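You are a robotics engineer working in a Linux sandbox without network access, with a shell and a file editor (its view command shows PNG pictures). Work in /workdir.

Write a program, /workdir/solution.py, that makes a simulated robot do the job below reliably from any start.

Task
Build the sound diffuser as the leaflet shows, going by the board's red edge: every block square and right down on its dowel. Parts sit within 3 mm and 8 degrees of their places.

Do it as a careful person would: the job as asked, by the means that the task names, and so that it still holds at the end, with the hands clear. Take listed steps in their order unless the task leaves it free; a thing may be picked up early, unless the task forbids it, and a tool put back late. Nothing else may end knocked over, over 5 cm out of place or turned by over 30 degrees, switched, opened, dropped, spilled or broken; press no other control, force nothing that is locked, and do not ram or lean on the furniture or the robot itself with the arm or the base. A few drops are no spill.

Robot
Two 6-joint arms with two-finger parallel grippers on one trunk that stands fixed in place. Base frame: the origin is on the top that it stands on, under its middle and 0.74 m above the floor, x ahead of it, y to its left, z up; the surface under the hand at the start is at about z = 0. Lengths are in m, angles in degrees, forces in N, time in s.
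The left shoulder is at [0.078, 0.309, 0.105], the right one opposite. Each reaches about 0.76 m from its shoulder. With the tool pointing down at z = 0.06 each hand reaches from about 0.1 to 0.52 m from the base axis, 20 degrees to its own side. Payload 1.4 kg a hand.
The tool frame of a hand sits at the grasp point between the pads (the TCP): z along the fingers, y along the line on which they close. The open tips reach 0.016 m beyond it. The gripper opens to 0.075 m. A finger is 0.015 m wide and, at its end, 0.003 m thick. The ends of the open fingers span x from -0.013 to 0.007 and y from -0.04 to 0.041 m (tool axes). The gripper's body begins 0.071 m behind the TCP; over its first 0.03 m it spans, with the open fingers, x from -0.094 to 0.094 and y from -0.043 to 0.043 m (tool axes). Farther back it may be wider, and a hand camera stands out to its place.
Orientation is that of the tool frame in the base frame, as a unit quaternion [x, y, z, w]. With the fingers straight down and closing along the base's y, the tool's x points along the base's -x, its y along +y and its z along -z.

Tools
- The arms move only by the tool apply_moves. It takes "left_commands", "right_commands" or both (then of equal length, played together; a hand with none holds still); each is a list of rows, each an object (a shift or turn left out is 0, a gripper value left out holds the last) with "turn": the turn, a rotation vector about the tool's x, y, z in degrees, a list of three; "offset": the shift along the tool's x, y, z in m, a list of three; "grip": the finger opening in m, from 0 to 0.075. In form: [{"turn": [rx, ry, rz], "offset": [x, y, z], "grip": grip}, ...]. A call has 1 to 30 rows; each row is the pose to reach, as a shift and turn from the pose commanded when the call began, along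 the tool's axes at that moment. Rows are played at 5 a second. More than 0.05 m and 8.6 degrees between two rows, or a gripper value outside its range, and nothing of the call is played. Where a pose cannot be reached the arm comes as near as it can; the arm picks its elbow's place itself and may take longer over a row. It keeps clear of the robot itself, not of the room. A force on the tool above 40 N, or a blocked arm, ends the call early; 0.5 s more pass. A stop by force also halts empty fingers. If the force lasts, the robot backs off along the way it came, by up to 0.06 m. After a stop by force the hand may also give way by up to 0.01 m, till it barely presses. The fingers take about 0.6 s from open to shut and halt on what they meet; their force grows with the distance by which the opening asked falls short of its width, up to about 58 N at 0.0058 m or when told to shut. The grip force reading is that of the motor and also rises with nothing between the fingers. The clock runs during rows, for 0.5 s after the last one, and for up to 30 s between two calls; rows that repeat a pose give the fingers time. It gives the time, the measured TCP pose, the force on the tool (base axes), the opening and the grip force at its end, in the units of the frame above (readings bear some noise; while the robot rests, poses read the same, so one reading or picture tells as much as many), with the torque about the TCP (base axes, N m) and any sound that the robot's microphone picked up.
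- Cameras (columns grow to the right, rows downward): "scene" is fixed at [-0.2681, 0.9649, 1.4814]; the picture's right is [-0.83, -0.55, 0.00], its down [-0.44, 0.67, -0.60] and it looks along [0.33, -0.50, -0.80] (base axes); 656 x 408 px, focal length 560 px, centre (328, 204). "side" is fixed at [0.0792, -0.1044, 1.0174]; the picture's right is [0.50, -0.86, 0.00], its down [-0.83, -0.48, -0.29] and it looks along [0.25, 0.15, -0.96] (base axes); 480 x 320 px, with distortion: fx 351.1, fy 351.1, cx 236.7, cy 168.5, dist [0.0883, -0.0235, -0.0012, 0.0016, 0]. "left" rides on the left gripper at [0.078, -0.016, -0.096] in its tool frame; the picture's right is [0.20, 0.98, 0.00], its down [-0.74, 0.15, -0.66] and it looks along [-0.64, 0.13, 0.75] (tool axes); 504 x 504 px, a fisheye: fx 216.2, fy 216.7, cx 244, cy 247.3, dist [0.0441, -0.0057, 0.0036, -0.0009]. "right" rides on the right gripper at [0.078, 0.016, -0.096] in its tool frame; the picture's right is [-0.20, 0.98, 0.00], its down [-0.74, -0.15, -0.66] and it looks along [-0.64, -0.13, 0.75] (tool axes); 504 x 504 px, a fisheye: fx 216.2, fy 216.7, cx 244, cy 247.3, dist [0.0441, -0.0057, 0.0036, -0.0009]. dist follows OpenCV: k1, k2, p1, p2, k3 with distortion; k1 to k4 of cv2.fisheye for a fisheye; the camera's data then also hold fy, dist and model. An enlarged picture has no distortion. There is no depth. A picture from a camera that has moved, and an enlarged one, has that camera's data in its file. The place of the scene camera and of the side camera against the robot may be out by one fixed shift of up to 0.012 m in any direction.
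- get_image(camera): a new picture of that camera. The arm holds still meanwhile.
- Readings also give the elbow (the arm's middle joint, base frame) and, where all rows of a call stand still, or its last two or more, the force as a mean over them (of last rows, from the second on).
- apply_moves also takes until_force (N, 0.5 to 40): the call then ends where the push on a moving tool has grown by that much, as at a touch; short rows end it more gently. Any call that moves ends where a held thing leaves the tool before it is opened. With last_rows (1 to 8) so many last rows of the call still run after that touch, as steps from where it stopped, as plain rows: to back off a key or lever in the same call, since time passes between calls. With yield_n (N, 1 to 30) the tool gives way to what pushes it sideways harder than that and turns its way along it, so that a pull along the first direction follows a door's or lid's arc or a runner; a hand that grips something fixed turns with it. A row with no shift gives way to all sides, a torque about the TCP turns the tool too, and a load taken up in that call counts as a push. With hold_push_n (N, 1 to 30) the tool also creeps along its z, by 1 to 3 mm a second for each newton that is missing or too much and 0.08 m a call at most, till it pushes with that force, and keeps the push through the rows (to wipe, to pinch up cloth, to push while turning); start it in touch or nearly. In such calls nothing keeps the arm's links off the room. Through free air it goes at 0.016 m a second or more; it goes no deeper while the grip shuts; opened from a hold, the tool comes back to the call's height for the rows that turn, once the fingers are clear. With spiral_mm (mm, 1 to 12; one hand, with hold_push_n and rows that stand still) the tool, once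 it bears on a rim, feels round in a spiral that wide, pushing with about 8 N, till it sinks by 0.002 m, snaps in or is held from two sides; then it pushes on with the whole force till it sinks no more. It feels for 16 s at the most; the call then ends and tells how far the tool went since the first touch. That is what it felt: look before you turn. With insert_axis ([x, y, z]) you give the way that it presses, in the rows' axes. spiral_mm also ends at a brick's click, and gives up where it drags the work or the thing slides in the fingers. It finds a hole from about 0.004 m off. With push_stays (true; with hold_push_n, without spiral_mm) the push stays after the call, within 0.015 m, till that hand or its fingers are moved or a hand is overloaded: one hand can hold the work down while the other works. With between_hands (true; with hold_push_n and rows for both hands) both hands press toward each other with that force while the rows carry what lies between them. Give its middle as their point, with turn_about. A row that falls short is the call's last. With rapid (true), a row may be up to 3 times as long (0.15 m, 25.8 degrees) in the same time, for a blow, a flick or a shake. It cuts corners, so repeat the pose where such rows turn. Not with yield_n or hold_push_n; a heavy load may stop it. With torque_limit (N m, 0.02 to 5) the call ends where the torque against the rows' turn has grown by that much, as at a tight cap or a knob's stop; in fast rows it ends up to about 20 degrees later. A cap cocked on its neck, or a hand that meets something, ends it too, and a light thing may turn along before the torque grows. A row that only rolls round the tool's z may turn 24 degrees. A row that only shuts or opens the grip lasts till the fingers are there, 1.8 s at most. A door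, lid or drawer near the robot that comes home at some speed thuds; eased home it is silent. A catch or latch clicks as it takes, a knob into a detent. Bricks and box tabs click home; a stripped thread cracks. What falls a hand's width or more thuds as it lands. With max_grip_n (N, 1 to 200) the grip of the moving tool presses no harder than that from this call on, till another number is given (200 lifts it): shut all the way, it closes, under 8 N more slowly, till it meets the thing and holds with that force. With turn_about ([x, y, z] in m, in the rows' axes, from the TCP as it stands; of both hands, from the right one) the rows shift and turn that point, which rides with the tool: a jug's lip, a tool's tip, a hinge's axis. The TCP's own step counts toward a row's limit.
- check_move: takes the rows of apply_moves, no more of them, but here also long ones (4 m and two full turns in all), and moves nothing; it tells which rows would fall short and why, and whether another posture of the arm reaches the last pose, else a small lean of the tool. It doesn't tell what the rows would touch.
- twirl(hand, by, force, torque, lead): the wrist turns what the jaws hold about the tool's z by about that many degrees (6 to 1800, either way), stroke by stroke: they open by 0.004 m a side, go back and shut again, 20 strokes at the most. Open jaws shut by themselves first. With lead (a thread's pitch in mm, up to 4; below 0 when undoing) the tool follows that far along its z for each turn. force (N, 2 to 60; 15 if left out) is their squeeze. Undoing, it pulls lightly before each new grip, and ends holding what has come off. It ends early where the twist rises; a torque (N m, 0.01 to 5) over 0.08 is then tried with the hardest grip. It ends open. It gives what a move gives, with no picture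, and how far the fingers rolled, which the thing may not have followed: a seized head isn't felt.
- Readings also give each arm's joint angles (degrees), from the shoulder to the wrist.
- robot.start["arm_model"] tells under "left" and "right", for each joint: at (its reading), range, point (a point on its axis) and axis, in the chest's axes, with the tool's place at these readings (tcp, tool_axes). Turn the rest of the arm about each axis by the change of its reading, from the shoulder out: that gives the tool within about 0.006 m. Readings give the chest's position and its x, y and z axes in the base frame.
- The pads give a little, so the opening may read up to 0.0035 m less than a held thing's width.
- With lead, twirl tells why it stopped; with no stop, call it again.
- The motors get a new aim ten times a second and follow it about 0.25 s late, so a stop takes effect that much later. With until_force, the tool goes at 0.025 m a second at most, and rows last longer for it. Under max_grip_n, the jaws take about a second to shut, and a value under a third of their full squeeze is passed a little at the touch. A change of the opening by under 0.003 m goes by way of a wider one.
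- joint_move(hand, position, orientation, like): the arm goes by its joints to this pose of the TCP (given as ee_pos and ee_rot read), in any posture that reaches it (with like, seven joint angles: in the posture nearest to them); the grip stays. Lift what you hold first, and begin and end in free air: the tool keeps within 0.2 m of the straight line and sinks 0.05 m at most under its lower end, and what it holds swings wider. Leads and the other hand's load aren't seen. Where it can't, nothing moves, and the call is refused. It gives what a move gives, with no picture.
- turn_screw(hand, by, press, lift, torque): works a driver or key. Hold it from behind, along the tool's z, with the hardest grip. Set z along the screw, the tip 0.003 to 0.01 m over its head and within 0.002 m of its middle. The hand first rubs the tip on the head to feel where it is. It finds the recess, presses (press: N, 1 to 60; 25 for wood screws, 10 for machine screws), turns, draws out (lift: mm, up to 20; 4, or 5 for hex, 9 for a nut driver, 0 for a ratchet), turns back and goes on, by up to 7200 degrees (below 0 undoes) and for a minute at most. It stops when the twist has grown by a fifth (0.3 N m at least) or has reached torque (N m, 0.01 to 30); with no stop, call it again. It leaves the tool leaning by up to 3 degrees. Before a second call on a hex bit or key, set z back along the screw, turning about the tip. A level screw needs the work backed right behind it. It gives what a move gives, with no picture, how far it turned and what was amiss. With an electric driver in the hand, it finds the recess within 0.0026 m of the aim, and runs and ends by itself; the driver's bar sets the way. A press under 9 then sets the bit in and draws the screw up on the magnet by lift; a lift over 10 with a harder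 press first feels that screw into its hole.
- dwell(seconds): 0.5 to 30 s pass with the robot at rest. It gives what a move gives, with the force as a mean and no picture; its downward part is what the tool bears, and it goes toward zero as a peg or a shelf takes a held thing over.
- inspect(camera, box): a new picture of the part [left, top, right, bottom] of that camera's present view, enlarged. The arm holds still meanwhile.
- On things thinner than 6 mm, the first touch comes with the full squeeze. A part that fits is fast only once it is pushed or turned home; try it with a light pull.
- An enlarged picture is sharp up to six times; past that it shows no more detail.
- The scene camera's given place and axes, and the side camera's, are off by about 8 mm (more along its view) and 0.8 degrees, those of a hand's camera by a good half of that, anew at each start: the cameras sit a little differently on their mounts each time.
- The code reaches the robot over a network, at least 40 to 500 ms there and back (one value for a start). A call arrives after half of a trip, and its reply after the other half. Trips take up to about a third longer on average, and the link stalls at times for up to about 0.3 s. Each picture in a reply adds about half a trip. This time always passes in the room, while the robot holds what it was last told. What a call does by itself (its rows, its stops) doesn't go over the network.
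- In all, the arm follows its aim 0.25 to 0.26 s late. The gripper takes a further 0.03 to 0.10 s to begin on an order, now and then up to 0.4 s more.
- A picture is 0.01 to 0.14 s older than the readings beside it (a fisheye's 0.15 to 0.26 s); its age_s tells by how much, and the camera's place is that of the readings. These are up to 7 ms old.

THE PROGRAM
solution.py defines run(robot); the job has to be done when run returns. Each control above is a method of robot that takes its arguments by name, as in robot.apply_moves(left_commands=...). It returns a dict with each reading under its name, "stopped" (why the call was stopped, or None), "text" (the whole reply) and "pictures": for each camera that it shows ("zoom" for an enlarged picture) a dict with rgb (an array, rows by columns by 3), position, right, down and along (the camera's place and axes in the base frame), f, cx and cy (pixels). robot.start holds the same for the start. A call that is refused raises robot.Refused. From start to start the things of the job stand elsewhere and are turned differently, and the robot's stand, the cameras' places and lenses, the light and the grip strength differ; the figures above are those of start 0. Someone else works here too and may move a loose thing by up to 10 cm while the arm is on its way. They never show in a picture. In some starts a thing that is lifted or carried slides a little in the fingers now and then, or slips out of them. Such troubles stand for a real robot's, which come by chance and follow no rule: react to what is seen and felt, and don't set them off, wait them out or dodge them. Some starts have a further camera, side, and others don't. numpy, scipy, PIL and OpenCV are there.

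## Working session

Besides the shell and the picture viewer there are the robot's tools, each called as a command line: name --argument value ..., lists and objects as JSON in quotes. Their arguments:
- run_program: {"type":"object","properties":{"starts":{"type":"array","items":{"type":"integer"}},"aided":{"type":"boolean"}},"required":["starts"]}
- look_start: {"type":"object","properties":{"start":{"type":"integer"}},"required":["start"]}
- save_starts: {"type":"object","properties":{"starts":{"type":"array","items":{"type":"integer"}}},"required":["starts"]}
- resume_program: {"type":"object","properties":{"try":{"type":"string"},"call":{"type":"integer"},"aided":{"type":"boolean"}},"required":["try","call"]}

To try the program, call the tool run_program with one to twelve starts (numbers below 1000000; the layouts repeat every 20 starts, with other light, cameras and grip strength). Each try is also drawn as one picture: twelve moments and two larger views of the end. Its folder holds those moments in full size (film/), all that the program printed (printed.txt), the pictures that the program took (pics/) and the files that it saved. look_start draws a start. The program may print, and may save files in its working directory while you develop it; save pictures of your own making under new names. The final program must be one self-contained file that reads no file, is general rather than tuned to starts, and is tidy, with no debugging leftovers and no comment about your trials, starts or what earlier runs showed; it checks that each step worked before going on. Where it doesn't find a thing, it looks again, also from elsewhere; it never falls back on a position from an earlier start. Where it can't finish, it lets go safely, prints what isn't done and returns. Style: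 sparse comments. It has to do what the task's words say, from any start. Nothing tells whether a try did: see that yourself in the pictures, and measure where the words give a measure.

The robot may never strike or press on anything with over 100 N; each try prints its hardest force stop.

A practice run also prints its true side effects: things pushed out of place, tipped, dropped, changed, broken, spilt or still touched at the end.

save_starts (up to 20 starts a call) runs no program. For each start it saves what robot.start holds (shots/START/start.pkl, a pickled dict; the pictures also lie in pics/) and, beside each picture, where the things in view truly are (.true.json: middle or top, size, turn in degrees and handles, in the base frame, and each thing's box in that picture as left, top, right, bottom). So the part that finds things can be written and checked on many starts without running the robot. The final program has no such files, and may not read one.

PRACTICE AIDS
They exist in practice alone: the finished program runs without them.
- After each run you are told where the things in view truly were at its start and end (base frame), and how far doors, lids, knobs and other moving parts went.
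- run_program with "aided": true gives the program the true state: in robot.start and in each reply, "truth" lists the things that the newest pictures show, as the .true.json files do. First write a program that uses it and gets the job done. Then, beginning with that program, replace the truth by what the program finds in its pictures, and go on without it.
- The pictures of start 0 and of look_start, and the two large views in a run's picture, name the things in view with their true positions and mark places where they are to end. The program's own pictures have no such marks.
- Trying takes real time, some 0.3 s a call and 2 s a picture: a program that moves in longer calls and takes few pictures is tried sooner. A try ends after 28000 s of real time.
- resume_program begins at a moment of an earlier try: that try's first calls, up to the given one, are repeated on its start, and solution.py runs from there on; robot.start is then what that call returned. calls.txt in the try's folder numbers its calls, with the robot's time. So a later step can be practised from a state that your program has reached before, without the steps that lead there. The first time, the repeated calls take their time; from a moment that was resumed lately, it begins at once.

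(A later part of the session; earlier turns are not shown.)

```bash
cd /workdir && cat src/3_arm.py
```

```text
# ---------------------------------------------------------------- an arm

MOUNTS = {"left": from_twist([0.07802, -0.01605, -0.0966, -0.59965, -0.48779, 1.30351]),
          "right": from_twist([0.07861, 0.01613, -0.09601, -0.51498, -0.63231, 1.68968])}
# A finger's outline as its hand's camera sees it; y counts from the pad.
FINGER_BACK = np.array([[3.7, 26.9, -56.2], [4.8, 7.0, -10.6], [4.4, 2.5, 16.0]]) * 1e-3
FINGER_FRONT = np.array([[4.4, 0.0, 16.0], [-5.4, -0.4, 15.5], [-18.6, -0.2, 1.7], [-56.0, 2.3, -39.6]]) * 1e-3
# Balls (x, y, z, radius) that cover a finger and the rest of the hand.
FINGER_BALLS = np.array([[-5, 1, 14, 2], [3, 1, 14, 2], [2, 3, 2, 3], [2, 4, -10, 4], [-12, 2, 5, 3], [-20, 4, -5, 5],
                         [-2, 6, -22, 7], [-2, 10, -36, 9], [-30, 6, -20, 8], [-4, 16, -54, 12], [-45, 8, -38, 10],
                         [-28, 14, -48, 12], [-64, 12, -52, 12], [-84, 12, -56, 12]]) * 1e-3
HAND_BALLS = np.array([[-5, -40, -78, 16], [-5, 40, -78, 16], [-5, 0, -78, 16], [-80, -40, -74, 16], [-80, 0, -70, 16],
                       [-80, 40, -74, 16], [-44, 0, -100, 36], [-44, 0, -160, 36], [-105, 0, -166, 42]]) * 1e-3
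# Spread of the arm's errors: its stand, joint zeros, sag at three joints, and the hand's seat.
ERROR_SPREAD = np.r_[[0.004] * 3, [0.9 * DEG] * 3, [1.5 * DEG] * 6, [1.0 * DEG] * 3, [0.002] * 3, [0.7 * DEG] * 3]
CAMERA_SPREAD = spread(1.2, 0.35)
PAD = np.array([-0.002, 0.0, 0.008])
WIDE_OPEN = 0.075
MM_DEG = np.r_[[1e3] * 3, [1 / DEG] * 3]  # DBG


def grip_width(block, hold):
    return 2 * block.half[np.abs(hold[1, :3]).argmax()]


def carried_box(T, half, hold):
    """A block held at T as a box in the tool's frame, with room for it to slide down."""
    down = -0.007 * T[2, :3].round()
    return Box(hold @ pose(p=down), half + np.abs(down))


class Trouble(Exception):
    """A step did not work."""


# The last three come of pictures that show too little to compute with.
FAILURES = (Trouble, ValueError, IndexError, cv2.error)


class Arm:
    """Poses are true ones, in the room, unless they are called read or commanded."""

    def __init__(self, robot, hand):
        self.robot, self.hand = robot, hand
        self.mount = MOUNTS[hand]
        self.errors = np.zeros(len(ERROR_SPREAD))
        self.drift = np.eye(4)
        self.balance = np.ones(3)
        self.load = self.hold = None
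        self.friction = 2.0
        self._note(robot.start)
        self.commanded = self.read

    def call(self, control, **arguments):
        try:
            return control(**arguments)
        except self.robot.Refused as refusal:
            raise Trouble(f"the robot refused ({refusal})") from None

    def _note(self, reply):
        j = np.array(reply[self.hand + "_joint angles"]) * DEG
        s = -1 if self.hand == "left" else 1
        by_joints = forward(self.hand, [s * j[0], j[1], j[3], j[4], s * (j[5] - np.pi / 2), s * j[6]])
        by_pose = pose(Rotation.from_quat(reply[self.hand + "_ee_rot"]).as_matrix())
        self.read = pose(blend(by_joints, by_pose, 0.5)[:3, :3], reply[self.hand + "_ee_pos"])
        self.opening = reply[self.hand + "_gripper_width"]
        self.force = np.array(reply[self.hand + "_force"])

    def model(self, q, errors=None):
        e = self.errors if errors is None else errors
        wrist = np.sin(q[1] + q[2] + q[3])
        elbow = np.sin(q[1] + q[2] - ELBOW_BEND) + 0.25 * wrist
        sag = np.r_[0, e[12:15] * [np.sin(q[1]) + 0.55 * elbow, elbow, wrist], 0, 0]
        stand = pose(p=SHOULDERS[self.hand])
        return stand @ from_twist(e[:6]) @ inv(stand) @ forward(self.hand, q + e[6:12] + sag) @ from_twist(e[15:])

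    def joints_for(self, T):
        read = T = inv(self.drift) @ T
        for _ in range(3):
            q = inverse(self.hand, read)
            if q[2] < 0:
                return q
            read = read @ inv(self.model(q)) @ T
        return inverse(self.hand, read)

    @property
    def joints(self):
        return inverse(self.hand, self.read)

    @property
    def T(self):
        return self.drift @ self.model(self.joints)

    def holds(self):
        return abs(self.opening - grip_width(self.load, self.hold) + 0.001) < 0.004

    def carried(self):
        return self.load and carried_box(self.T @ self.hold, self.load.half, self.hold)

    def outward(self, bearing, radius, z, tilt):
        return tool_pose(np.r_[SHOULDERS[self.hand][:2] + radius * rot_z(bearing)[:2, 0], z], bearing, tilt)

    def bearing(self, point):
        d = point - SHOULDERS[self.hand]
        return np.arctan2(d[1], d[0])

    def clearances(self, path, opening, things, carried=None):
        """The least gap at each posture of a path round the arm and a box carried in the tool's frame."""
        finger = np.vstack([FINGER_BALLS + [0, width / 2, 0, 0] for width in {opening, min(opening, SIDE)}])
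        camera = apply(self.mount, [0, 0, -0.01])
        balls = [finger, finger * [1, -1, 1, 1], HAND_BALLS, [[*camera, 0.02], [*camera * [0.5, 0.6, 1.08], 0.012]]]
        balls = np.vstack(balls + ([np.c_[carried.lattice((3, 3, 3)), np.zeros(27)]] if carried else []))
        hand = np.array([apply(self.model(q), balls[:, :3]) for q in path])
        points = np.concatenate([hand, [link_points(self.hand, q) for q in path]], 1)
        gaps = np.min([points[..., 2]] + [thing.distance(points) for thing in things], 0)
        gaps -= np.r_[balls[:, 3], np.full(points.shape[1] - len(balls), 0.04)]
        # The robot keeps clear of its own shoulder by its readings.
        as_read = np.array([apply(forward(self.hand, q), balls[:, :3]) for q in path])
        own = Post(SHOULDERS[self.hand], 0.069, 0.155).distance(as_read) - balls[:, 3]
        return np.minimum(gaps.min(1), own.min(1))

    def within_reach(self, T):
        """Joint angles for T, leaned outward as far as the wrist needs and drawn in as far as the elbow needs."""
        for _ in range(30):
            q = self.joints_for(T)
            if joint_margin(q) > 1.5 * DEG:
                return q
            ahead, side, _ = rot_z(q[0]).T
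            if q[2] < JOINT_LOW[2] + 1.5 * DEG:
                T = pose(p=-0.005 * ahead) @ T
            else:
                T = pose(Rotation.from_rotvec(-2 * DEG * side).as_matrix() @ T[:3, :3], T[:3, 3])
        return None

    def play(self, reads, grip=None, free=True, **options):
        """Commands these poses one after another and tells why the move was stopped, if it was."""
        reads = in_steps([self.commanded] + reads, 0.045, 8.2 * DEG)
        for first in range(0, len(reads), 30):
            rows = []
            for T in reads[first:first + 30]:
                v = to_twist(inv(self.commanded) @ T)
                rows.append({"offset": v[:3].tolist(), "turn": (v[3:] / DEG).tolist()})
                if grip is not None:
                    rows[-1]["grip"] = float(grip)
            reply = self.call(self.robot.apply_moves, **{self.hand + "_commands": rows}, **options)
            self._note(reply)
            if reply["stopped"]:
                print("    STOP", self.hand, reply["stopped"])  # DBG
                self.commanded = self.read
                return reply["stopped"]
            self.commanded = T
            if free:
                # Rows count from the last command, so this makes the next ones take up part of the lag.
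                self.commanded = blend(T, self.read, 0.6)
                self.friction += 0.1 * (norm(self.force) - self.friction)
        return None

    def read_for(self, T):
        q = self.joints_for(T)
        if joint_margin(q) < 0:
            raise Trouble("a pose is out of reach")
        return forward(self.hand, q)

    def line(self, *goals, step=0.02, **options):
        reads = in_steps([self.commanded, *map(self.read_for, goals)], step, 5 * DEG)
        return self.play(reads, **options)

    def move(self, *goals, **options):
        if self.line(*goals, **options):
            raise Trouble("the arm was stopped")

    def feel(self, goal, step, force=8):
        """A straight move that ends at a touch."""
        # The joints' friction shows as a force, and turns round with the motion.
        force += 2 * max(self.friction, min(norm(self.force), 5))
        return self.line(goal, step=step, free=False, until_force=float(min(force, 30)))

    def grip(self, opening, **options):
        return self.play([self.commanded], grip=opening, free=False, **options)

    def settle(self, T, point=(0, 0, 0), tolerance=0.0005, tries=3):
        """Goes to T again and again till the given point of the tool is there."""
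        for _ in range(tries):
            now = self.T
            miss = (apply(now, point) - apply(T, point)) * [1, 1, 0.3]
            if norm(miss) < tolerance and norm(to_twist(inv(now) @ T)[3:]) < 0.8 * DEG:
                break
            self.move(T)

    def rise(self, height, **options):
        """Goes straight up, and leans outward only where the wrist needs it."""
        path = [self.within_reach(raised(self.T, dz)) for dz in np.linspace(0, height, int(height / 0.012) + 2)[1:]]
        return self.play([forward(self.hand, q) for q in itertools.takewhile(lambda q: q is not None, path)], **options)

    def route(self, start, T, things, opening, carried):
        """The lowest way from the joint angles at the start to T that keeps clear of things, as joint angles."""
        goal = self.joints_for(T)
        if joint_margin(goal) < 0:
            return None
        ends, best = (self.model(start), T), (np.inf, None)
        low = min(E[2, 3] for E in ends)
        for height in np.arange(low, max(0.3, low + 0.1), 0.02):
            vias = [self.within_reach(raised(E, height - E[2, 3])) for E in ends if height > E[2, 3] + 0.002]
            if any(q is None for q in vias):
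                continue
            stops = [start, *vias, goal]
            path = np.vstack([np.linspace(a, b, int(np.abs(a - b).max() / (2 * DEG)) + 2)
                              for a, b in zip(stops, stops[1:])])
            gaps = self.clearances(path, opening, things, carried)
            gone = np.r_[0, np.cumsum(np.abs(np.diff(path, axis=0)).max(1))]
            wanted = np.minimum(0.018, np.minimum(gaps[0] + 0.05 * gone, gaps[-1] + 0.05 * (gone[-1] - gone)) - 0.003)
            if (gaps >= wanted).all():
                return path
            risk = np.exp(-gaps / 0.003).sum()
            if risk < best[0] and gaps.min() > min(gaps[0], gaps[-1], 0.004) - 0.003:
                best = (risk, path)
        return best[1]

    def travel(self, T, things, grip=None):
        self.drift = np.eye(4)
        path = self.route(inverse(self.hand, self.commanded), T, things, max(self.opening, grip or 0), self.carried())
        if path is None:
            raise Trouble("there is no clear way")
        reads = [self.commanded] + [forward(self.hand, q) for q in path[1:]]
        steps = np.array([to_twist(inv(a) @ b) for a, b in zip(reads, reads[1:])])
        cost = np.r_[0, np.cumsum(np.maximum(norm(steps[:, :3]) / 0.032, norm(steps[:, 3:]) / (7.5 * DEG)) + 1e-6)]
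        pace = np.r_[0.4, np.ones(int(cost[-1])), 0.6, 0.25]
        at = np.interp(np.cumsum(pace) / pace.sum() * cost[-1], cost, np.arange(len(reads)))
        rows = [blend(reads[int(t)], reads[int(t) + 1], t % 1) for t in at[:-1]]
        if self.play(rows + reads[-1:] * 2, grip):
            raise Trouble("the arm was stopped on its way")

    def look(self):
        reply = self.call(self.robot.get_image, camera=self.hand)
        return self.adopt(View(reply["pictures"][self.hand], self.balance))

    def zoom(self, box):
        reply = self.call(self.robot.inspect, camera=self.hand, box=[int(b) for b in box])
        return self.adopt(View(reply["pictures"]["zoom"], self.balance))

    def adopt(self, view):
        view.arm, view.opening, view.joints = self, self.opening, self.joints
        self.locate(view)
        return view

    def locate(self, view):
        """Sets the pose of a view from this hand, and masks the hand out of it."""
        view.T = self.mount
        hand = np.zeros(view.free.shape, np.uint8)
        for side in (-1, 1):
            finger = (np.vstack([FINGER_BACK, FINGER_FRONT]) + [0, view.opening / 2, 0]) * [1, side, 1]
            root = np.vstack([finger[[0, 6]], finger[[0, 6]] - [0, 0, 0.03]])
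            for part in (finger[1:6], np.vstack([finger[[1, 5]], root])):
                cv2.fillConvexPoly(hand, view.outline(part), 1)
        body = Box(pose(p=(-0.044, 0, -0.13)), (0.052, 0.07, 0.078))
        cv2.fillConvexPoly(hand, view.outline(body.lattice()), 1)
        margin = 31 if self.mount is MOUNTS[self.hand] else 7
        view.free = np.float32(view.frame > cv2.dilate(hand, np.ones((margin, margin))))
        view.T = self.drift @ self.model(view.joints) @ self.mount

    def find_fingers(self, views):
        """Learns how the camera sits on the hand from the fingers' outline in the mean of its pictures."""
        first = views[0]
        view = View({"rgb": np.mean([v.rgb for v in views], 0), "f": first.focal[0], "fy": first.focal[1],
                     "cx": first.centre[0] + 0.5, "cy": first.centre[1] + 0.5, "model": first.lens, "dist": first.dist,
                     **dict(zip(("right", "down", "along", "position"), MOUNTS[self.hand][:3].T))})

        def marks(view, T):
            found = []
            for side, (chain, inward) in itertools.product((-1, 1), ((FINGER_BACK, -1), (FINGER_FRONT, 1))):
                points = (chain + [0, first.opening / 2, 0]) * [1, side, 1]
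                found += [edge_marks(view, T, a, b, (0, side * inward, 0), SHORT) for a, b in zip(points, points[1:])]
            return np.vstack(found)

        cov = carry_spread(view.T, spread(4, 0.3))
        fit = max((Fit([view], marks, np.eye(4), cov, (reach, reach / 2, 4, 2)) for reach in (30, 20, 10)),
                  key=lambda f: f.support)
        print("  fingers", self.hand, round(fit.support, 2), (fit.twist[:3] * 1e3).round(1))  # DBG
        if fit.support > 0.6:
            self.mount = inv(fit.T) @ view.T
        return fit.support > 0.6


def calibrate(arms, sightings, board):
    """Fits the arms' errors and the board's pose to sightings (view, board in its camera, covariance)."""
    count = len(ERROR_SPREAD)
    weights = [np.linalg.cholesky(np.linalg.inv(cov + carry_spread(inv(seen), spread(0.5, 0.15)))).T
               for _, seen, cov in sightings]

    def board_at(x):
        return board @ pose(rot_z(x[-1] * 10 * DEG), (x[-3] * 0.05, x[-2] * 0.05, 0))

    def residuals(x):
        errors = {arm: x[i * count:(i + 1) * count] * ERROR_SPREAD for i, arm in enumerate(arms)}
        to_board = inv(board_at(x))
        return np.concatenate([W @ to_twist(to_board @ v.arm.model(v.joints, errors[v.arm]) @ v.arm.mount @ seen)
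                               for (v, seen, _), W in zip(sightings, weights)] + [x])

    x = np.r_[np.concatenate([arm.errors / ERROR_SPREAD for arm in arms]), 0, 0, 0]
    for loss in ("soft_l1", "cauchy"):
        x = least_squares(residuals, x, loss=loss, f_scale=2.5, max_nfev=15, ftol=1e-3).x
    for i, arm in enumerate(arms):
        arm.errors = x[i * count:(i + 1) * count] * ERROR_SPREAD
    return board_at(x)
```

```bash
cd /workdir && cat src/4_scene.py
```

```text
# ---------------------------------------------------------------- what stands where

RINGS = {"left": (70, 35, -5, -45), "right": (-10, 25, 60)}
PARKED = {"left": 50 * DEG, "right": -15 * DEG}
ROBOT = [Post(np.zeros(2), 0.05, 1.0)] + [Post(shoulder, 0.062, 0.15) for shoulder in SHOULDERS.values()]
UNSEEN = Box(pose(p=(0.6, 0, 0)), (0.45, 1.0, 0.115))


class Scene:
    """Finds the board, the leaflet and the blocks with the hands' cameras and keeps track of them."""

    def __init__(self, robot):
        self.arms = [Arm(robot, hand) for hand in SHOULDERS]
        self.board = self.plan = self.leaflet = self.clutter = self.active = None
        self.blocks = []
        self.slack = np.zeros(4)
        robot.job = self  # DBG

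    def board_box(self, top=BOARD_TOP):
        return Box(raised(self.board, top / 2), (*BOARD_HALF, top / 2))

    def placed(self):
        return {block.cell: block for block in self.blocks if block.cell}

    def open_cells(self):
        return [cell for cell in CELLS if cell not in self.placed()]

    def resting(self, without=None):
        return [block for block in self.blocks if block not in (without, *(arm.load for arm in self.arms))]

    def loose(self):
        return [block for block in self.resting() if not block.cell]

    def missing(self):
        have = [block.kind for block in self.blocks]
        return [kind for kind in range(4) if list(self.plan.values()).count(kind) > have.count(kind)]

    def obstacles(self, without=None):
        things = ROBOT + [self.leaflet] * bool(self.leaflet)
        if not self.clutter:
            return things + [UNSEEN]
        dowels = [Post(apply(self.board, CELLS[cell]), DOWEL_RADIUS, BOARD_TOP + DOWEL) for cell in self.open_cells()]
        return things + [self.board_box(), self.clutter] + dowels + self.resting(without)

    def park(self, arm):
        arm.travel(arm.outward(PARKED[arm.hand], 0.2, 0.23, 28 * DEG), self.obstacles())

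    def use(self, arm):
        if self.active not in (None, arm):
            self.park(self.active)
        self.active = arm

    def view_from(self, arm, T):
        self.use(arm)
        arm.travel(T, self.obstacles())
        return arm.look()

    def is_clear(self, arm, T, gap=0.025):
        q = arm.joints_for(T)
        return (joint_margin(q) > 4 * DEG
                and arm.clearances([q], arm.opening, self.obstacles(), arm.carried())[0] > gap)

    def vantage(self, arm, point, turn):
        """A pose from which the hand's camera looks down on the point, if there is one."""
        heading = arm.bearing(point) + turn
        for back, z, tilt in itertools.product((0.07, 0.12, 0.02, 0.18, 0.25), (0.19, 0.23, 0.27), (26, 34, 42)):
            T = tool_pose(np.r_[point[:2] - back * rot_z(heading)[:2, 0], z], heading, tilt * DEG)
            if self.is_clear(arm, T):
                return T
        return None

    def look_round(self, point, turns=(-30, 30)):
        arm = next((arm for arm in self.arms if arm.load), None) or min(
            self.arms, key=lambda arm: norm(point - SHOULDERS[arm.hand]) - 0.08 * (arm is self.active))
        vantages = (self.vantage(arm, point, turn * DEG) for turn in turns)
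        return [self.view_from(arm, T) for T in vantages if T is not None]

    # The first look round

    def raise_hands(self):
        for arm in self.arms:
            if arm.T[2, 3] < 0.155:
                arm.move(tool_pose(np.r_[arm.T[:2, 3], 0.175], heading_of(arm.T), 14 * DEG), grip=WIDE_OPEN)

    def survey(self):
        self.raise_hands()
        self.park(self.arms[0])
        self.blocks, views = [], []
        for arm in self.arms[::-1]:
            ring = [self.view_from(arm, arm.outward(b * DEG, 0.2, 0.23, 28 * DEG)) for b in RINGS[arm.hand]]
            if not arm.find_fingers(ring):
                ring += [self.view_from(arm, arm.outward(b * DEG, 0.24, 0.19, 18 * DEG)) for b in RINGS[arm.hand]]
                arm.find_fingers(ring)
            views += ring
        for view in views:
            view.arm.locate(view)
        page, H = self.read_leaflet(views)
        self.leaflet = leaflet_box(page, H)
        views += self.find_board(views)
        for arm in self.arms:
            views += [self.view_from(arm, T) for T in self.board_vantages(arm)]
        self.calibrate(views)
        page.arm.locate(page)
        self.leaflet = leaflet_box(page, H)
        hints = self.take_stock(views)
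        self.search(hints + [np.array([0.35, y, 0]) for y in (0.5, 0.65, -0.15, -0.3)])
        self.clutter = Cloud(clutter(views, self.blocks, self.board_box(), (0.08, -0.42), (0.52, 0.72)))

    def read_leaflet(self, views):
        for arm in self.arms:
            spots = [((r - l) * (b - t), view.eye + 0.4 * view.rays(((l + r) / 2, (t + b) / 2)))
                     for view in views if view.arm is arm for l, t, r, b in sheet_boxes(view)]
            bearing = arm.bearing(max((spot for spot in spots if spot[1][0] > 0.35), key=lambda spot: spot[0],
                                      default=(0, np.array([0.5, 0, 0])))[1])
            for turn, radius in ((0, 0.24), (-12, 0.2), (12, 0.26), (-30, 0.24), (30, 0.24)):
                T = arm.outward(np.clip(bearing + turn * DEG, -1, 1), radius, 0.25, 50 * DEG)
                for l, t, r, b in sheet_boxes(self.view_from(arm, T)):
                    page = arm.zoom((max(l - 8, 0), max(t - 8, 0), min(r + 8, 503), min(b + 8, 503)))
                    self.plan, H = read_plan(page)
                    if self.plan:
                        print("  plan", ["".join("KOGW"[self.plan[i, j]] for i in range(6)) for j in (2, 1, 0)])  # DBG
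                        return page, H
        raise Trouble("the leaflet's plan could not be read")

    @staticmethod
    def sight_bare_board(view):
        score, T = find_bare_board(view)
        fit = fit_bare_board(view, T, spread(15, 4), (14, 8, 4, 2)) if score > 0.3 else None
        return fit if fit and fit.support > 0.94 and fit.count > 50 else None

    def find_board(self, views):
        more = []
        others = [(arm, arm.outward(b * DEG, 0.27, 0.26, 30 * DEG)) for arm in self.arms for b in (-50, -20, 15, 50)]
        while True:
            fits = [fit for fit in map(self.sight_bare_board, more[-1:] or views) if fit]
            if fits:
                self.board = levelled(max(fits, key=lambda fit: fit.count).T)
                return more
            if not others:
                raise Trouble("the board was not found")
            more.append(self.view_from(*others.pop(0)))

    def board_vantages(self, arm, count=6):
        """Postures as unlike each other as can be, all with the board in view."""
        rng = np.random.default_rng(0)
        top = apply(self.board, grid(-BOARD_HALF, BOARD_HALF + 0.01, 0.055, BOARD_TOP).reshape(-1, 3))
        options = []
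        for tried in range(6000):
            T = arm.outward(*rng.uniform((-1.5, 0.15, 0.17, 0.14), (1.5, 0.5, 0.3, 0.73)))
            T[:3, :3] = rot_z(rng.uniform(-0.9, 0.9)) @ T[:3, :3]
            rays = unit(apply(inv(T @ arm.mount), top))
            in_view = ((rays[:, 2] > 0.5) & (rays[:, 1] < -0.12)).mean() > 0.85
            near = norm(T[:3, 3] - self.board[:3, 3]) < 0.33 + 0.1 * (tried > 4000)
            if in_view and near and T[0, 3] > 0.14 and self.is_clear(arm, T, 0.03):
                options.append(T)
            if len(options) >= (80 if tried < 3000 else 20):
                break
        if not options:
            return []
        joints = np.array([arm.joints_for(T) for T in options])
        chosen = [0]
        for _ in range(count):
            chosen.append(norm(joints[:, None] - joints[chosen]).min(1).argmax())
        return [options[i] for i in sorted(set(chosen[1:]), key=lambda i: joints[i, 0])]

    def calibrate(self, views):
        """Learns each arm's errors and each camera's colour cast from the views of the bare board."""
        cells = np.array(list(CELLS.values()))
        for rough in (True, False):
            near = [view for view in views
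                    if view.shows(apply(self.board, cells)).mean() > 0.6 and norm(view.eye - self.board[:3, 3]) < 0.56]
            fits = {view: self.sight_bare_board(view) if rough
                    else fit_bare_board(view, self.board, spread(5, 1.5), (6, 3, 2)) for view in near}
            sightings = [(view, inv(view.T) @ fit.T, fit.cov)
                         for view, fit in fits.items() if fit and fit.support > 0.85]
            if len(sightings) < 4:
                raise Trouble("the board was not seen well enough")
            self.board = calibrate(self.arms, sightings, self.board)
            print("  calibration", "".join(v.arm.hand[0] for v, _, _ in sightings))  # DBG
            for arm in self.arms:
                wood = [sample(view.smooth(), view.to_pixels(apply(seen, cells + [0.02, 0.02, 0])))
                        for view, seen, _ in sightings if view.arm is arm]
                if wood:
                    colour = np.median(np.vstack(wood), 0)
                    arm.balance = arm.balance * np.exp([0.15, 0, -0.34]) * colour[1] / colour
            for view in views:
                view.arm.locate(view)
                view.set_balance(view.arm.balance)

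    # Finding blocks

    def ask_less(self, kind):
        """In poor light a kind of block may match badly, so each miss makes the tests for it milder."""
        self.slack[kind] = min(self.slack[kind] + 0.02, 0.1)

    def take_stock(self, views):
        """Adds missing blocks that stand in the views, and gives the places that are worth a closer look."""
        judge, found = Judge(views, self.resting()), []
        for kind in self.missing() if views else ():
            for place in standing_candidates(views, kind, (0.08, -0.5), (0.64, 0.82)):
                judge.views = nearest_views(views, np.r_[place, HEIGHTS[kind]], (), 4)
                foot = np.r_[place, 0.01]
                if (judge.views and all(post.distance(foot) > 0.03 for post in ROBOT)
                        and all(box.distance(foot) > 0.005 for box in [self.board_box()] + self.resting())):
                    found.append((*judge.standing(kind, np.r_[place, HEIGHTS[kind] / 2 + 0.003], 0.015), kind))
        hints = []
        for score, fit, kind in sorted(found, key=lambda f: -f[0]):
            block = Block(kind, levelled(fit.T, fit.T[2, 3]))
            if score > 0.28 and block.gap(self.resting()) > -0.005:
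                if min(score - 0.47, fit.support - 0.68) > -self.slack[kind] and kind in self.missing():
                    self.blocks.append(block)
                else:
                    hints.append(block.middle * [1, 1, 0])
        print("  stock", len(self.blocks), self.missing(), len(hints))  # DBG
        return hints

    def search(self, points):
        """Looks round each of these points in turn while blocks are missing."""
        looked = []
        for point in points:
            if not self.missing():
                return
            if any(norm(point - other) < 0.09 for other in looked):
                continue
            looked.append(point)
            views, known = self.look_round(point, (-50, 0, 50)), list(self.blocks)
            if len(views) < 3:
                views += self.look_round(point, (25, -25))
            self.forget_absent(views)
            self.take_stock(views)
            for kind in self.missing() if len(views) > 1 else ():
                while kind in self.missing() and self.add_fallen(views, kind, point):
                    pass
            for block in self.blocks:
                if block not in known:
                    block.doubt = -0.5 * block.upright()
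                    self.find_hole(views, block)
        for kind in self.missing():
            self.ask_less(kind)

    def add_fallen(self, views, kind, point):
        score, fit = Judge(views, self.resting() + [self.board_box(BOARD_TOP - 0.003)]).anyhow(kind, point, 0.16)
        print("  fallen", NAMES[kind], round(score, 2), fit and (round(float(fit.support), 2), fit.count, fit.T[:3, 3].round(3), fit.T[:3, 2].round(2)))  # DBG
        if not fit or min(score - 0.45, fit.support - 0.7) < -self.slack[kind]:
            return False
        block = Block(kind, fit.T if fit.T[2, 2] > 0 else fit.T @ pose(rot_x(np.pi)))
        if block.gap(self.resting() + ROBOT) < -0.007:
            return False
        self.blocks.append(block)
        return True

    def find_hole(self, views, block):
        """Turns a stray block's frame over if its hole shows at the other end, and tells whether it did."""
        if block.doubt is None:
            return False
        block.doubt = 0.6 * block.doubt + hole_at_top(views, block, self.resting(block))
        print("    doubt", round(block.doubt, 2))  # DBG
        if block.doubt <= 0:
            return False
        block.T, block.doubt = block.T @ pose(rot_x(np.pi)), -block.doubt
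        return True

    def forget_absent(self, views, within=0.4):
        """Strikes off the loose blocks that the views should show and do not."""
        gone = []
        for block in self.loose():
            fits = {view: fit_block([view], block.kind, block.T, spread(2.5, (1, 1, 3)), self.resting(block))
                    for view in views if norm(view.eye - block.middle) < within}
            clear = [view for view, fit in fits.items() if fit.count > 30]
            if clear and not (any(fits[view].support > 0.68 for view in clear)
                              or any(self.sight_block(view, block) for view in clear)):
                print("  absent", NAMES[block.kind], block.middle.round(3))  # DBG
                gone.append(block)
        self.blocks = [block for block in self.blocks if block not in gone]
        return gone

    # Close looks

    def assembly_marks(self, view, T, without=None):
        blocks = [Block(b.kind, T @ b.on_board) for b in self.placed().values() if b is not without]
        others = self.loose() + [without] * bool(without)
        if view.arm.load:
            others.append(Block(view.arm.load.kind, view.T @ inv(view.arm.mount) @ view.arm.hold))
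        marks = [unhidden(view, board_marks(view, T, self.open_cells()), blocks + others)]
        for block in blocks:
            marks.append(unhidden(view, box_marks(view, block.T, block.half, block.kind, feet=False),
                                  [b for b in blocks + others if b is not block]))
        return np.vstack(marks)

    def sight_board(self, view, without=None):
        """Finds the board, also if it was moved, and corrects the arm by it; tells whether it was seen."""
        def fit_from(T, mm, deg, reaches):
            cov = carry_spread(inv(T) @ view.T, CAMERA_SPREAD) + spread((mm, mm, 0), (0, 0, deg))
            return Fit([view], lambda v, P: self.assembly_marks(v, P, without), T, cov, reaches)

        fit = fit_from(self.board, 1.5, 0.6, (6, 3, 2))
        print("    board %.2f/%d" % (fit.support, fit.count), (fit.twist * MM_DEG).round(1))  # DBG
        if fit.support < 0.75 and fit.count:
            moved = moved_poses(view, self.board, self.assembly_marks(view, self.board, without))
            fits = [fit] + [fit_from(T, 5, 3, (10, 5, 3, 2)) for T in moved]
            fit = max(fits, key=lambda f: f.support * (f.count > 50))
            print("    board again %.2f/%d" % (fit.support, fit.count), (to_twist(inv(self.board) @ fit.T) * MM_DEG).round(1))  # DBG
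        if fit.support < 0.65 or fit.count < 25:
            return False
        self.board = levelled(fit.T)
        for block in self.placed().values():
            block.T = self.board @ block.on_board
        view.arm.drift = self.board @ inv(fit.T) @ view.arm.drift
        view.T = self.board @ inv(fit.T) @ view.T
        return True

    def sight_load(self, view):
        """Finds how the block sits in the fingers, also if it slid; tells whether it was seen."""
        arm, kind, others = view.arm, view.arm.load.kind, self.resting()
        tool, judge = view.T @ inv(arm.mount), Judge([view], others)

        def fit_from(T, mm, deg, reaches):
            cov = carry_spread(inv(T) @ tool @ pose(p=PAD), spread((mm, 0.8, mm), (0.4, deg, 0.4)))
            return judge.fit(kind, T, cov, reaches)

        def worth(other):
            slide = to_twist(pose(p=-PAD) @ inv(tool) @ other.T @ inv(arm.hold) @ pose(p=PAD))
            edges = 0.5 + (other.support - 0.5) * other.count / max(other.count, first.count, 1)
            return (edges + 0.4 * judge.scores(kind, other.T[None])[0]
                    - 3 * norm(slide[:3]) - 0.12 * np.tanh(norm(slide[3:]) / (6 * DEG)))

        fit = first = fit_from(tool @ arm.hold, 1.2, 0.3, (5, 3, 2))
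        print("    load %.2f/%d" % (fit.support, fit.count), (fit.twist * MM_DEG).round(1))  # DBG
        if worth(first) < 1.07 or abs(first.twist[3:]).max() > 0.7 * DEG or norm(first.twist[:3]) > 0.003:
            shifts, ranked = Box(pose(p=PAD), (0.016, 0, 0.02)).lattice((17, 1, 21)), [(1, tool @ arm.hold)]
            for turn in np.arange(-36, 37, 3) * DEG:
                ranked.append(judge.best(kind, tool @ poses([rot_y(turn)], shifts) @ pose(p=-PAD) @ arm.hold))
            fit = max([first] + [fit_from(T, 3, 3, reaches) for _, T in sorted(ranked, key=lambda r: -r[0])[:10]
                                 for reaches in ((6, 3, 2), (3, 2))], key=worth)
            print("    load again %.2f/%d %.2f" % (fit.support, fit.count, worth(fit) - worth(first)), (to_twist(inv(tool @ arm.hold) @ fit.T) * MM_DEG).round(1))  # DBG
        if fit.support > 0.45:
            arm.hold = inv(tool) @ fit.T
        return fit.support > 0.45

    def sight_block(self, view, block):
        """Finds a loose block near where it was; tells whether it was seen."""
        judge = Judge([view], self.resting(block))
        turns = [rot_z(a * DEG) @ block.T[:3, :3] for a in range(-12, 13, 4)]
        places = Box(pose(p=block.middle), (0.01, 0.01, 0.002)).lattice((11, 11, 3))
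        score, T = judge.best(block.kind, poses(turns, places))
        lean = 0.4 if block.T[2, 2] > 0.9995 else 2
        fit = judge.fit(block.kind, T, spread(2, (lean, lean, 4)))
        print("    block %.2f %.2f/%d" % (score, fit.support, fit.count), ((fit.T - block.T)[:3, 3] * 1e3).round(1))  # DBG
        if score + fit.support + 2 * self.slack[block.kind] < (1.1 if block.kind == SHORT else 1.25):
            return False
        block.T = levelled(fit.T, fit.T[2, 3]) if fit.T[2, 2] > 0.9995 else fit.T
        return True
```

```bash
cd /workdir && sed -n 1,260p src/5_job.py
```

```text
# ---------------------------------------------------------------- choosing moves

APPROACH = 0.032
HOVER = 0.028
RELEASE = 0.05
TILTS = np.array([-24, -19, -11, -2, 6, 11, 14, 17, 20, 25, 30, 38]) * DEG
# Tilts of the hand at which a block is taken, and by how much it is then tipped over.
TIPS = np.array([(-42, 90), (-38, 90), (48, -90), (52, -90)]) * DEG
QUARTERS = np.arange(4) * np.pi / 2
# Shifts at which a block is offered to its dowel, one after another.
PROBES = np.array([(0, 0), (-18, 0), (18, 0), (-8, 17), (-8, -17), (-32, 0), (32, 0), (-8, 32), (-8, -32)]) * 1e-4
SPOTS = grid((0.15, -0.34), (0.46, 0.65), 0.02, 0.002).reshape(-1, 3)

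# The pads' depth under the upper face, their shift toward an end, the open fingers' play, and how good all that is.
Grip = namedtuple("Grip", "depth shift play worth")
SEATING_GRIPS = [Grip(0.022, 0, 0.018, 1.0), Grip(0.011, 0, 0.018, 0.8), Grip(0.008, 0.8, 0.018, 0.55),
                 Grip(0.011, 0, 0.01, 0.5)]
ANY_GRIPS = [Grip(depth, shift, play, worth - 0.1 * abs(shift)) for shift in (0, -1, 1)
             for depth, play, worth in ((0.014, 0.018, 1.0), (0.007, 0.016, 0.7), (0.002, 0.009, 0.4))]
# The block sits in the tool's frame at hold; goal is its pose at the end, on cell or, with none, on the table.
Move = namedtuple("Move", "merit arm block side tilt grip hold goal cell")


def touching(cell, other):
    return np.abs(np.subtract(cell, other)).max() == 1


def alike(A, B):
    return norm((A - B)[:3, 3]) < 0.02 and abs(wrap(heading_of(A) - heading_of(B))) < 30 * DEG


def hold_for(block, side, tilt, grip):
    """A block's pose in the frame of a hand that grips it from above."""
    S = block.resting_frame() @ rot_z(side)
    length, _, height = block.half @ np.abs(S)
    point = (grip.shift * min(length - 0.008, 0.03), 0, max(height - grip.depth, 0.004))
    return pose(p=PAD) @ inv(pose(S) @ tool_pose(point, 0, tilt))


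def opening_for(move):
    return grip_width(move.block, move.hold) + move.grip.play


def can_carry(move, things, above=0.021):
    arm, box = move.arm, carried_box(move.block.T, move.block.half, move.hold)
    start, end = (arm.within_reach(T @ inv(move.hold)) for T in (raised(move.block.T, 0.021), raised(move.goal, above)))
    return start is not None and end is not None and arm.route(start, arm.model(end), things, SIDE, box) is not None


def set_down(kind, R, spot):
    """A block, turned about as R says, as it would rest on a spot."""
    block = Block(kind, pose(R))
    S = block.resting_frame()
    block.T = pose(rot_z(yaw_of(R @ S)) @ S.T, spot + [0, 0, np.abs(S[:, 2]) @ block.half])
    return block


def both(merit, other):
    return 0.9 * min(merit, other) + 0.1 * merit * other


def by_merit(moves):
    return sorted(moves, key=lambda move: -move.merit)


def best_move(moves, least):
    return max((move for move in moves if move and move.merit > least), key=lambda move: move.merit, default=None)


class Planner(Scene):
    def __init__(self, robot):
        super().__init__(robot)
        self.missed_grasps, self.missed_seats = [], []

    def seat(self, cell, yaw):
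        """The pose of a block on this cell, square to the board and nearest to the yaw."""
        middle = apply(self.board, CELLS[cell] + [0, 0, HEIGHTS[self.plan[cell]] / 2])
        return pose(rot_z(yaw + wrap(yaw_of(self.board) - yaw, np.pi / 2)), middle)

    def rim(self, cell):
        """How high above the board the things round a cell reach."""
        return max([DOWEL] + [HEIGHTS[block.kind] for other, block in self.placed().items() if touching(cell, other)])

    @staticmethod
    def merit(arm, T, opening, rise, things):
        """How good a tool pose and the straight way up from it are: up to 1, and below 0 if they won't do."""
        ends = []
        for dz in (0, rise):
            ends.append(arm.joints_for(raised(T, dz)))
            if joint_margin(ends[-1]) < 3 * DEG:
                return -1.0
        gap = arm.clearances(np.linspace(*ends, 4), opening, things).min()
        askew = abs(wrap(heading_of(T) - arm.bearing(T[:3, 3]))) / np.pi
        ease = 1 - 0.3 * askew - 0.25 * np.tanh(2 * abs(tilt_of(T) - 20 * DEG))
        return min(min(map(joint_margin, ends)) / (14 * DEG), gap / 0.004, 1) * ease

    def grasps(self, block, things, tilts=TILTS, grips=ANY_GRIPS):
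        """The grasps on a block that will do, as moves with no goal."""
        neighbours = [thing for thing in things if isinstance(thing, Block) and thing.distance(block.middle) < 0.15]
        found = []
        for arm, tilt, side, grip in itertools.product(self.arms, tilts, QUARTERS, grips):
            move = Move(0, arm, block, side, tilt, grip, hold_for(block, side, tilt, grip), None, None)
            T, opening = block.T @ inv(move.hold), opening_for(move)
            merit = self.merit(arm, T, opening, grip.depth + 0.04, things) if opening < WIDE_OPEN else 0
            if merit > 0:
                eye = (raised(T, grip.depth + APPROACH) @ arm.mount)[:3, 3]
                hidden = np.any([box.entry(eye, block.lattice() - eye, 0) < 1 for box in neighbours], 0).mean()
                misses = sum(other is arm and alike(T, missed) for other, missed in self.missed_grasps)
                found.append(move._replace(merit=merit * grip.worth * (1 - 0.5 * hidden) * 0.6 ** misses))
        return found

    def seatings(self, kind, things):
        """For each arm, tilt and grip, the best way to set a block of this kind on a cell: (merit, tool pose, cell)."""
        strays = [thing for thing in things if thing in self.loose()]
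        ways, later = {}, {}
        cells = [cell for cell in self.open_cells() if self.plan[cell] == kind]
        for cell in cells:
            block = Block(kind, self.seat(cell, 0))
            if any(stray.gap([Box(block.T, (*block.half[:2], 0.3))]) < 0.001 for stray in strays):
                continue
            ways[cell] = []
            for arm, tilt, grip, side in itertools.product(self.arms, TILTS, SEATING_GRIPS, QUARTERS):
                T = block.T @ inv(hold_for(block, side, tilt, grip))
                merit = self.merit(arm, raised(T, -0.001), RELEASE + 0.004, self.rim(cell) + 0.012, things)
                ways[cell] += [(merit, (arm, tilt, grip), T)] * int(merit > 0)
            crowd = things + [Block(kind, self.seat(other, 0)) for other in cells if other != cell]
            later[cell] = max([self.merit(how[0], T, RELEASE + 0.004, HEIGHTS[kind] + 0.011, crowd) + 0.01 * merit
                               for merit, how, T in sorted(ways[cell], key=lambda way: -way[0])[:18]], default=1)
        best = {}
        for cell in ways:
            # A cell waits for those that would be hard to reach later.
            waits = min(later.values()) < min(later[cell], 0.4)
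            for merit, how, T in ways[cell]:
                merit *= (0.1 if waits else 1) * 0.6 ** self.missed_seats.count((*how[:2], cell))
                if merit > best.get(how, (0,))[0]:
                    best[how] = (merit, T, cell)
        return best

    def to_cell(self, block, seatings, things):
        moves = []
        for move in self.grasps(block, things, grips=SEATING_GRIPS) if block.upright() else ():
            if (move.arm, move.tilt, move.grip) in seatings:
                merit, T, cell = seatings[move.arm, move.tilt, move.grip]
                moves.append(move._replace(merit=both(merit, move.merit), goal=T @ move.hold, cell=cell))
        clear = (move for move in by_merit(moves)[:8] if can_carry(move, things, self.rim(move.cell) + HOVER))
        return next(clear, None)

    def free_spots(self, things, near, count):
        """Bare places on the table or a tray, roomy and near the given point."""
        room = np.min([thing.distance(SPOTS + [0, 0, 0.005]) + 0.012 * (thing is self.clutter) for thing in things], 0)
        worth = np.where(room > 0.046, np.minimum(room, 0.08) - 0.15 * norm((SPOTS - near)[:, :2]), -np.inf)
        spots = []
        while len(spots) < count and np.isfinite(worth.max()):
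            spots.append(SPOTS[worth.argmax()])
            worth[norm(SPOTS - spots[-1]) < 0.05] = -np.inf
        return spots

    def to_spots(self, move, tip, spots, things):
        """Ways to put a gripped block down, tipped over by that angle, best first."""
        pick = move.block.T @ inv(move.hold)
        R = pick[:3, :3] @ rot_y(-tip) @ move.hold[:3, :3]
        moves = []
        for spot, turn in itertools.product(spots, np.arange(-100, 101, 25) * DEG):
            there = set_down(move.block.kind, rot_z(move.arm.bearing(spot) + turn - heading_of(pick)) @ R, spot)
            merit = self.merit(move.arm, there.T @ inv(move.hold), opening_for(move), 0.05, things)
            if merit > 0 and there.gap(things) > 0.001:
                moves.append(move._replace(merit=both(merit, move.merit), goal=there.T))
        return moves

    def easiest_grasp(self, block, things):
        return best_move(self.grasps(block, things, TILTS[6:], ANY_GRIPS[:1]), 0)

    def to_upright(self, block, spots, things):
        """The best move that tips a block a quarter turn nearer to upright."""
        moves = []
        for tilt, tip in TIPS:
            grasps = [move for move in self.grasps(block, things, [tilt])
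                      if (block.T @ inv(move.hold))[2, :3] @ rot_y(-tip) @ move.hold[:3, 2] > block.T[2, 2] + 0.3]
            for move in by_merit(grasps)[:3]:
                moves += self.to_spots(move, tip, spots, things)
        return self.with_sequel(moves, things, lambda after: self.easiest_grasp(after, things))

    def to_better_place(self, block, spots, things, next_move):
        """The best move that puts a block down where the next move is a good one."""
        grasps = {(move.arm, move.side, move.tilt > 0): move for move in by_merit(self.grasps(block, things))[::-1]}
        moves = [move for grasp in grasps.values() for move in self.to_spots(grasp, 0, spots, things)]
        return self.with_sequel(moves, things, next_move)

    @staticmethod
    def with_sequel(moves, things, next_move):
        """The best of these moves, each rated together with the move that would follow it."""
        best, tried = None, []
        for move in by_merit(moves):
            if len(tried) > 60 or (best and best.merit > min(move.merit, 0.65 - 0.015 * len(tried))):
                break
            if all(np.abs(move.goal - goal).max() > 0.25 or norm((move.goal - goal)[:3, 3]) > 0.01 for goal in tried):
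                tried.append(move.goal)
                after = can_carry(move, things) and next_move(Block(move.block.kind, move.goal))
                best = best_move([best, after and move._replace(merit=min(move.merit, after.merit - 0.1))], 0)
        return best

    def choose(self):
        """The next move: fallen blocks are set upright first, then the shortest kind goes on."""
        kind = min(self.plan[cell] for cell in self.open_cells())
        astray = [block for block in self.loose() if not block.upright() or block.gap([self.board_box(0.3)]) < 0]
        due = sorted((block for block in self.loose() if block.kind == kind and block not in astray),
                     key=lambda block: block.middle[1])
        seatings = self.seatings(kind, self.obstacles())

        @functools.cache
        def direct(block):
            things = self.obstacles(block)
            if not block.upright():
                return self.to_upright(block, self.free_spots(things, block.middle, 6), things)
            if block.kind == kind:
                return self.to_cell(block, self.seatings(kind, things) if block in astray else seatings, things)
            return None

        @functools.cache
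        def by_a_spot(block):
            things = self.obstacles(block)
            spots = self.free_spots(things, np.array([0.25, 0.0, 0]), 6) + self.free_spots(things, block.middle, 4)
            if not block.upright():
                return self.to_better_place(block, spots, things,
                                            lambda after: self.to_upright(after, [after.middle * [1, 1, 0]], things))
            if block.kind == kind and block not in astray:
                return self.to_better_place(block, spots, things, lambda after: self.to_cell(after, seatings, things))
            return aside(block)

        @functools.cache
        def aside(block, wanted=None):
            things, elbow_room = self.obstacles(block), [Post(wanted.middle, 0.09, 0.1)] if wanted else []
            spots = self.free_spots(self.obstacles() + elbow_room, block.middle, 6)
            return self.to_better_place(block, spots, things, lambda after: self.easiest_grasp(after, things))

        @functools.cache
        def freeing(block):
            """The best move that takes a neighbour out of the way."""
            def ease(without=None):
                things = [thing for thing in self.obstacles(block) if thing is not without]
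                return max((move.merit for move in self.grasps(block, things)), default=0)

            now = ease()
            return best_move([aside(other, block) for other in self.loose()
                              if other is not block and block.gap([other]) < 0.08 and ease(other) > now + 0.15], 0)

        at_best = max((min(way[0], how[2].worth) for how, way in seatings.items()), default=0)
        for blocks, bar in ((astray, 0.45), (due, min(0.45, 0.8 * at_best))):
            for share in (1, 0.6, 0.3, 0):
                for way, block in itertools.product((direct, by_a_spot, freeing)[:2 if share == 1 else 3], blocks):
                    if best_move([way(block)], share * bar):
                        return way(block)
        raise Trouble(f"no {NAMES[kind]} block can be {'reached' if due or astray else 'found'}")


# ---------------------------------------------------------------- doing them

class Job(Planner):
    def __init__(self, robot):
        super().__init__(robot)
```

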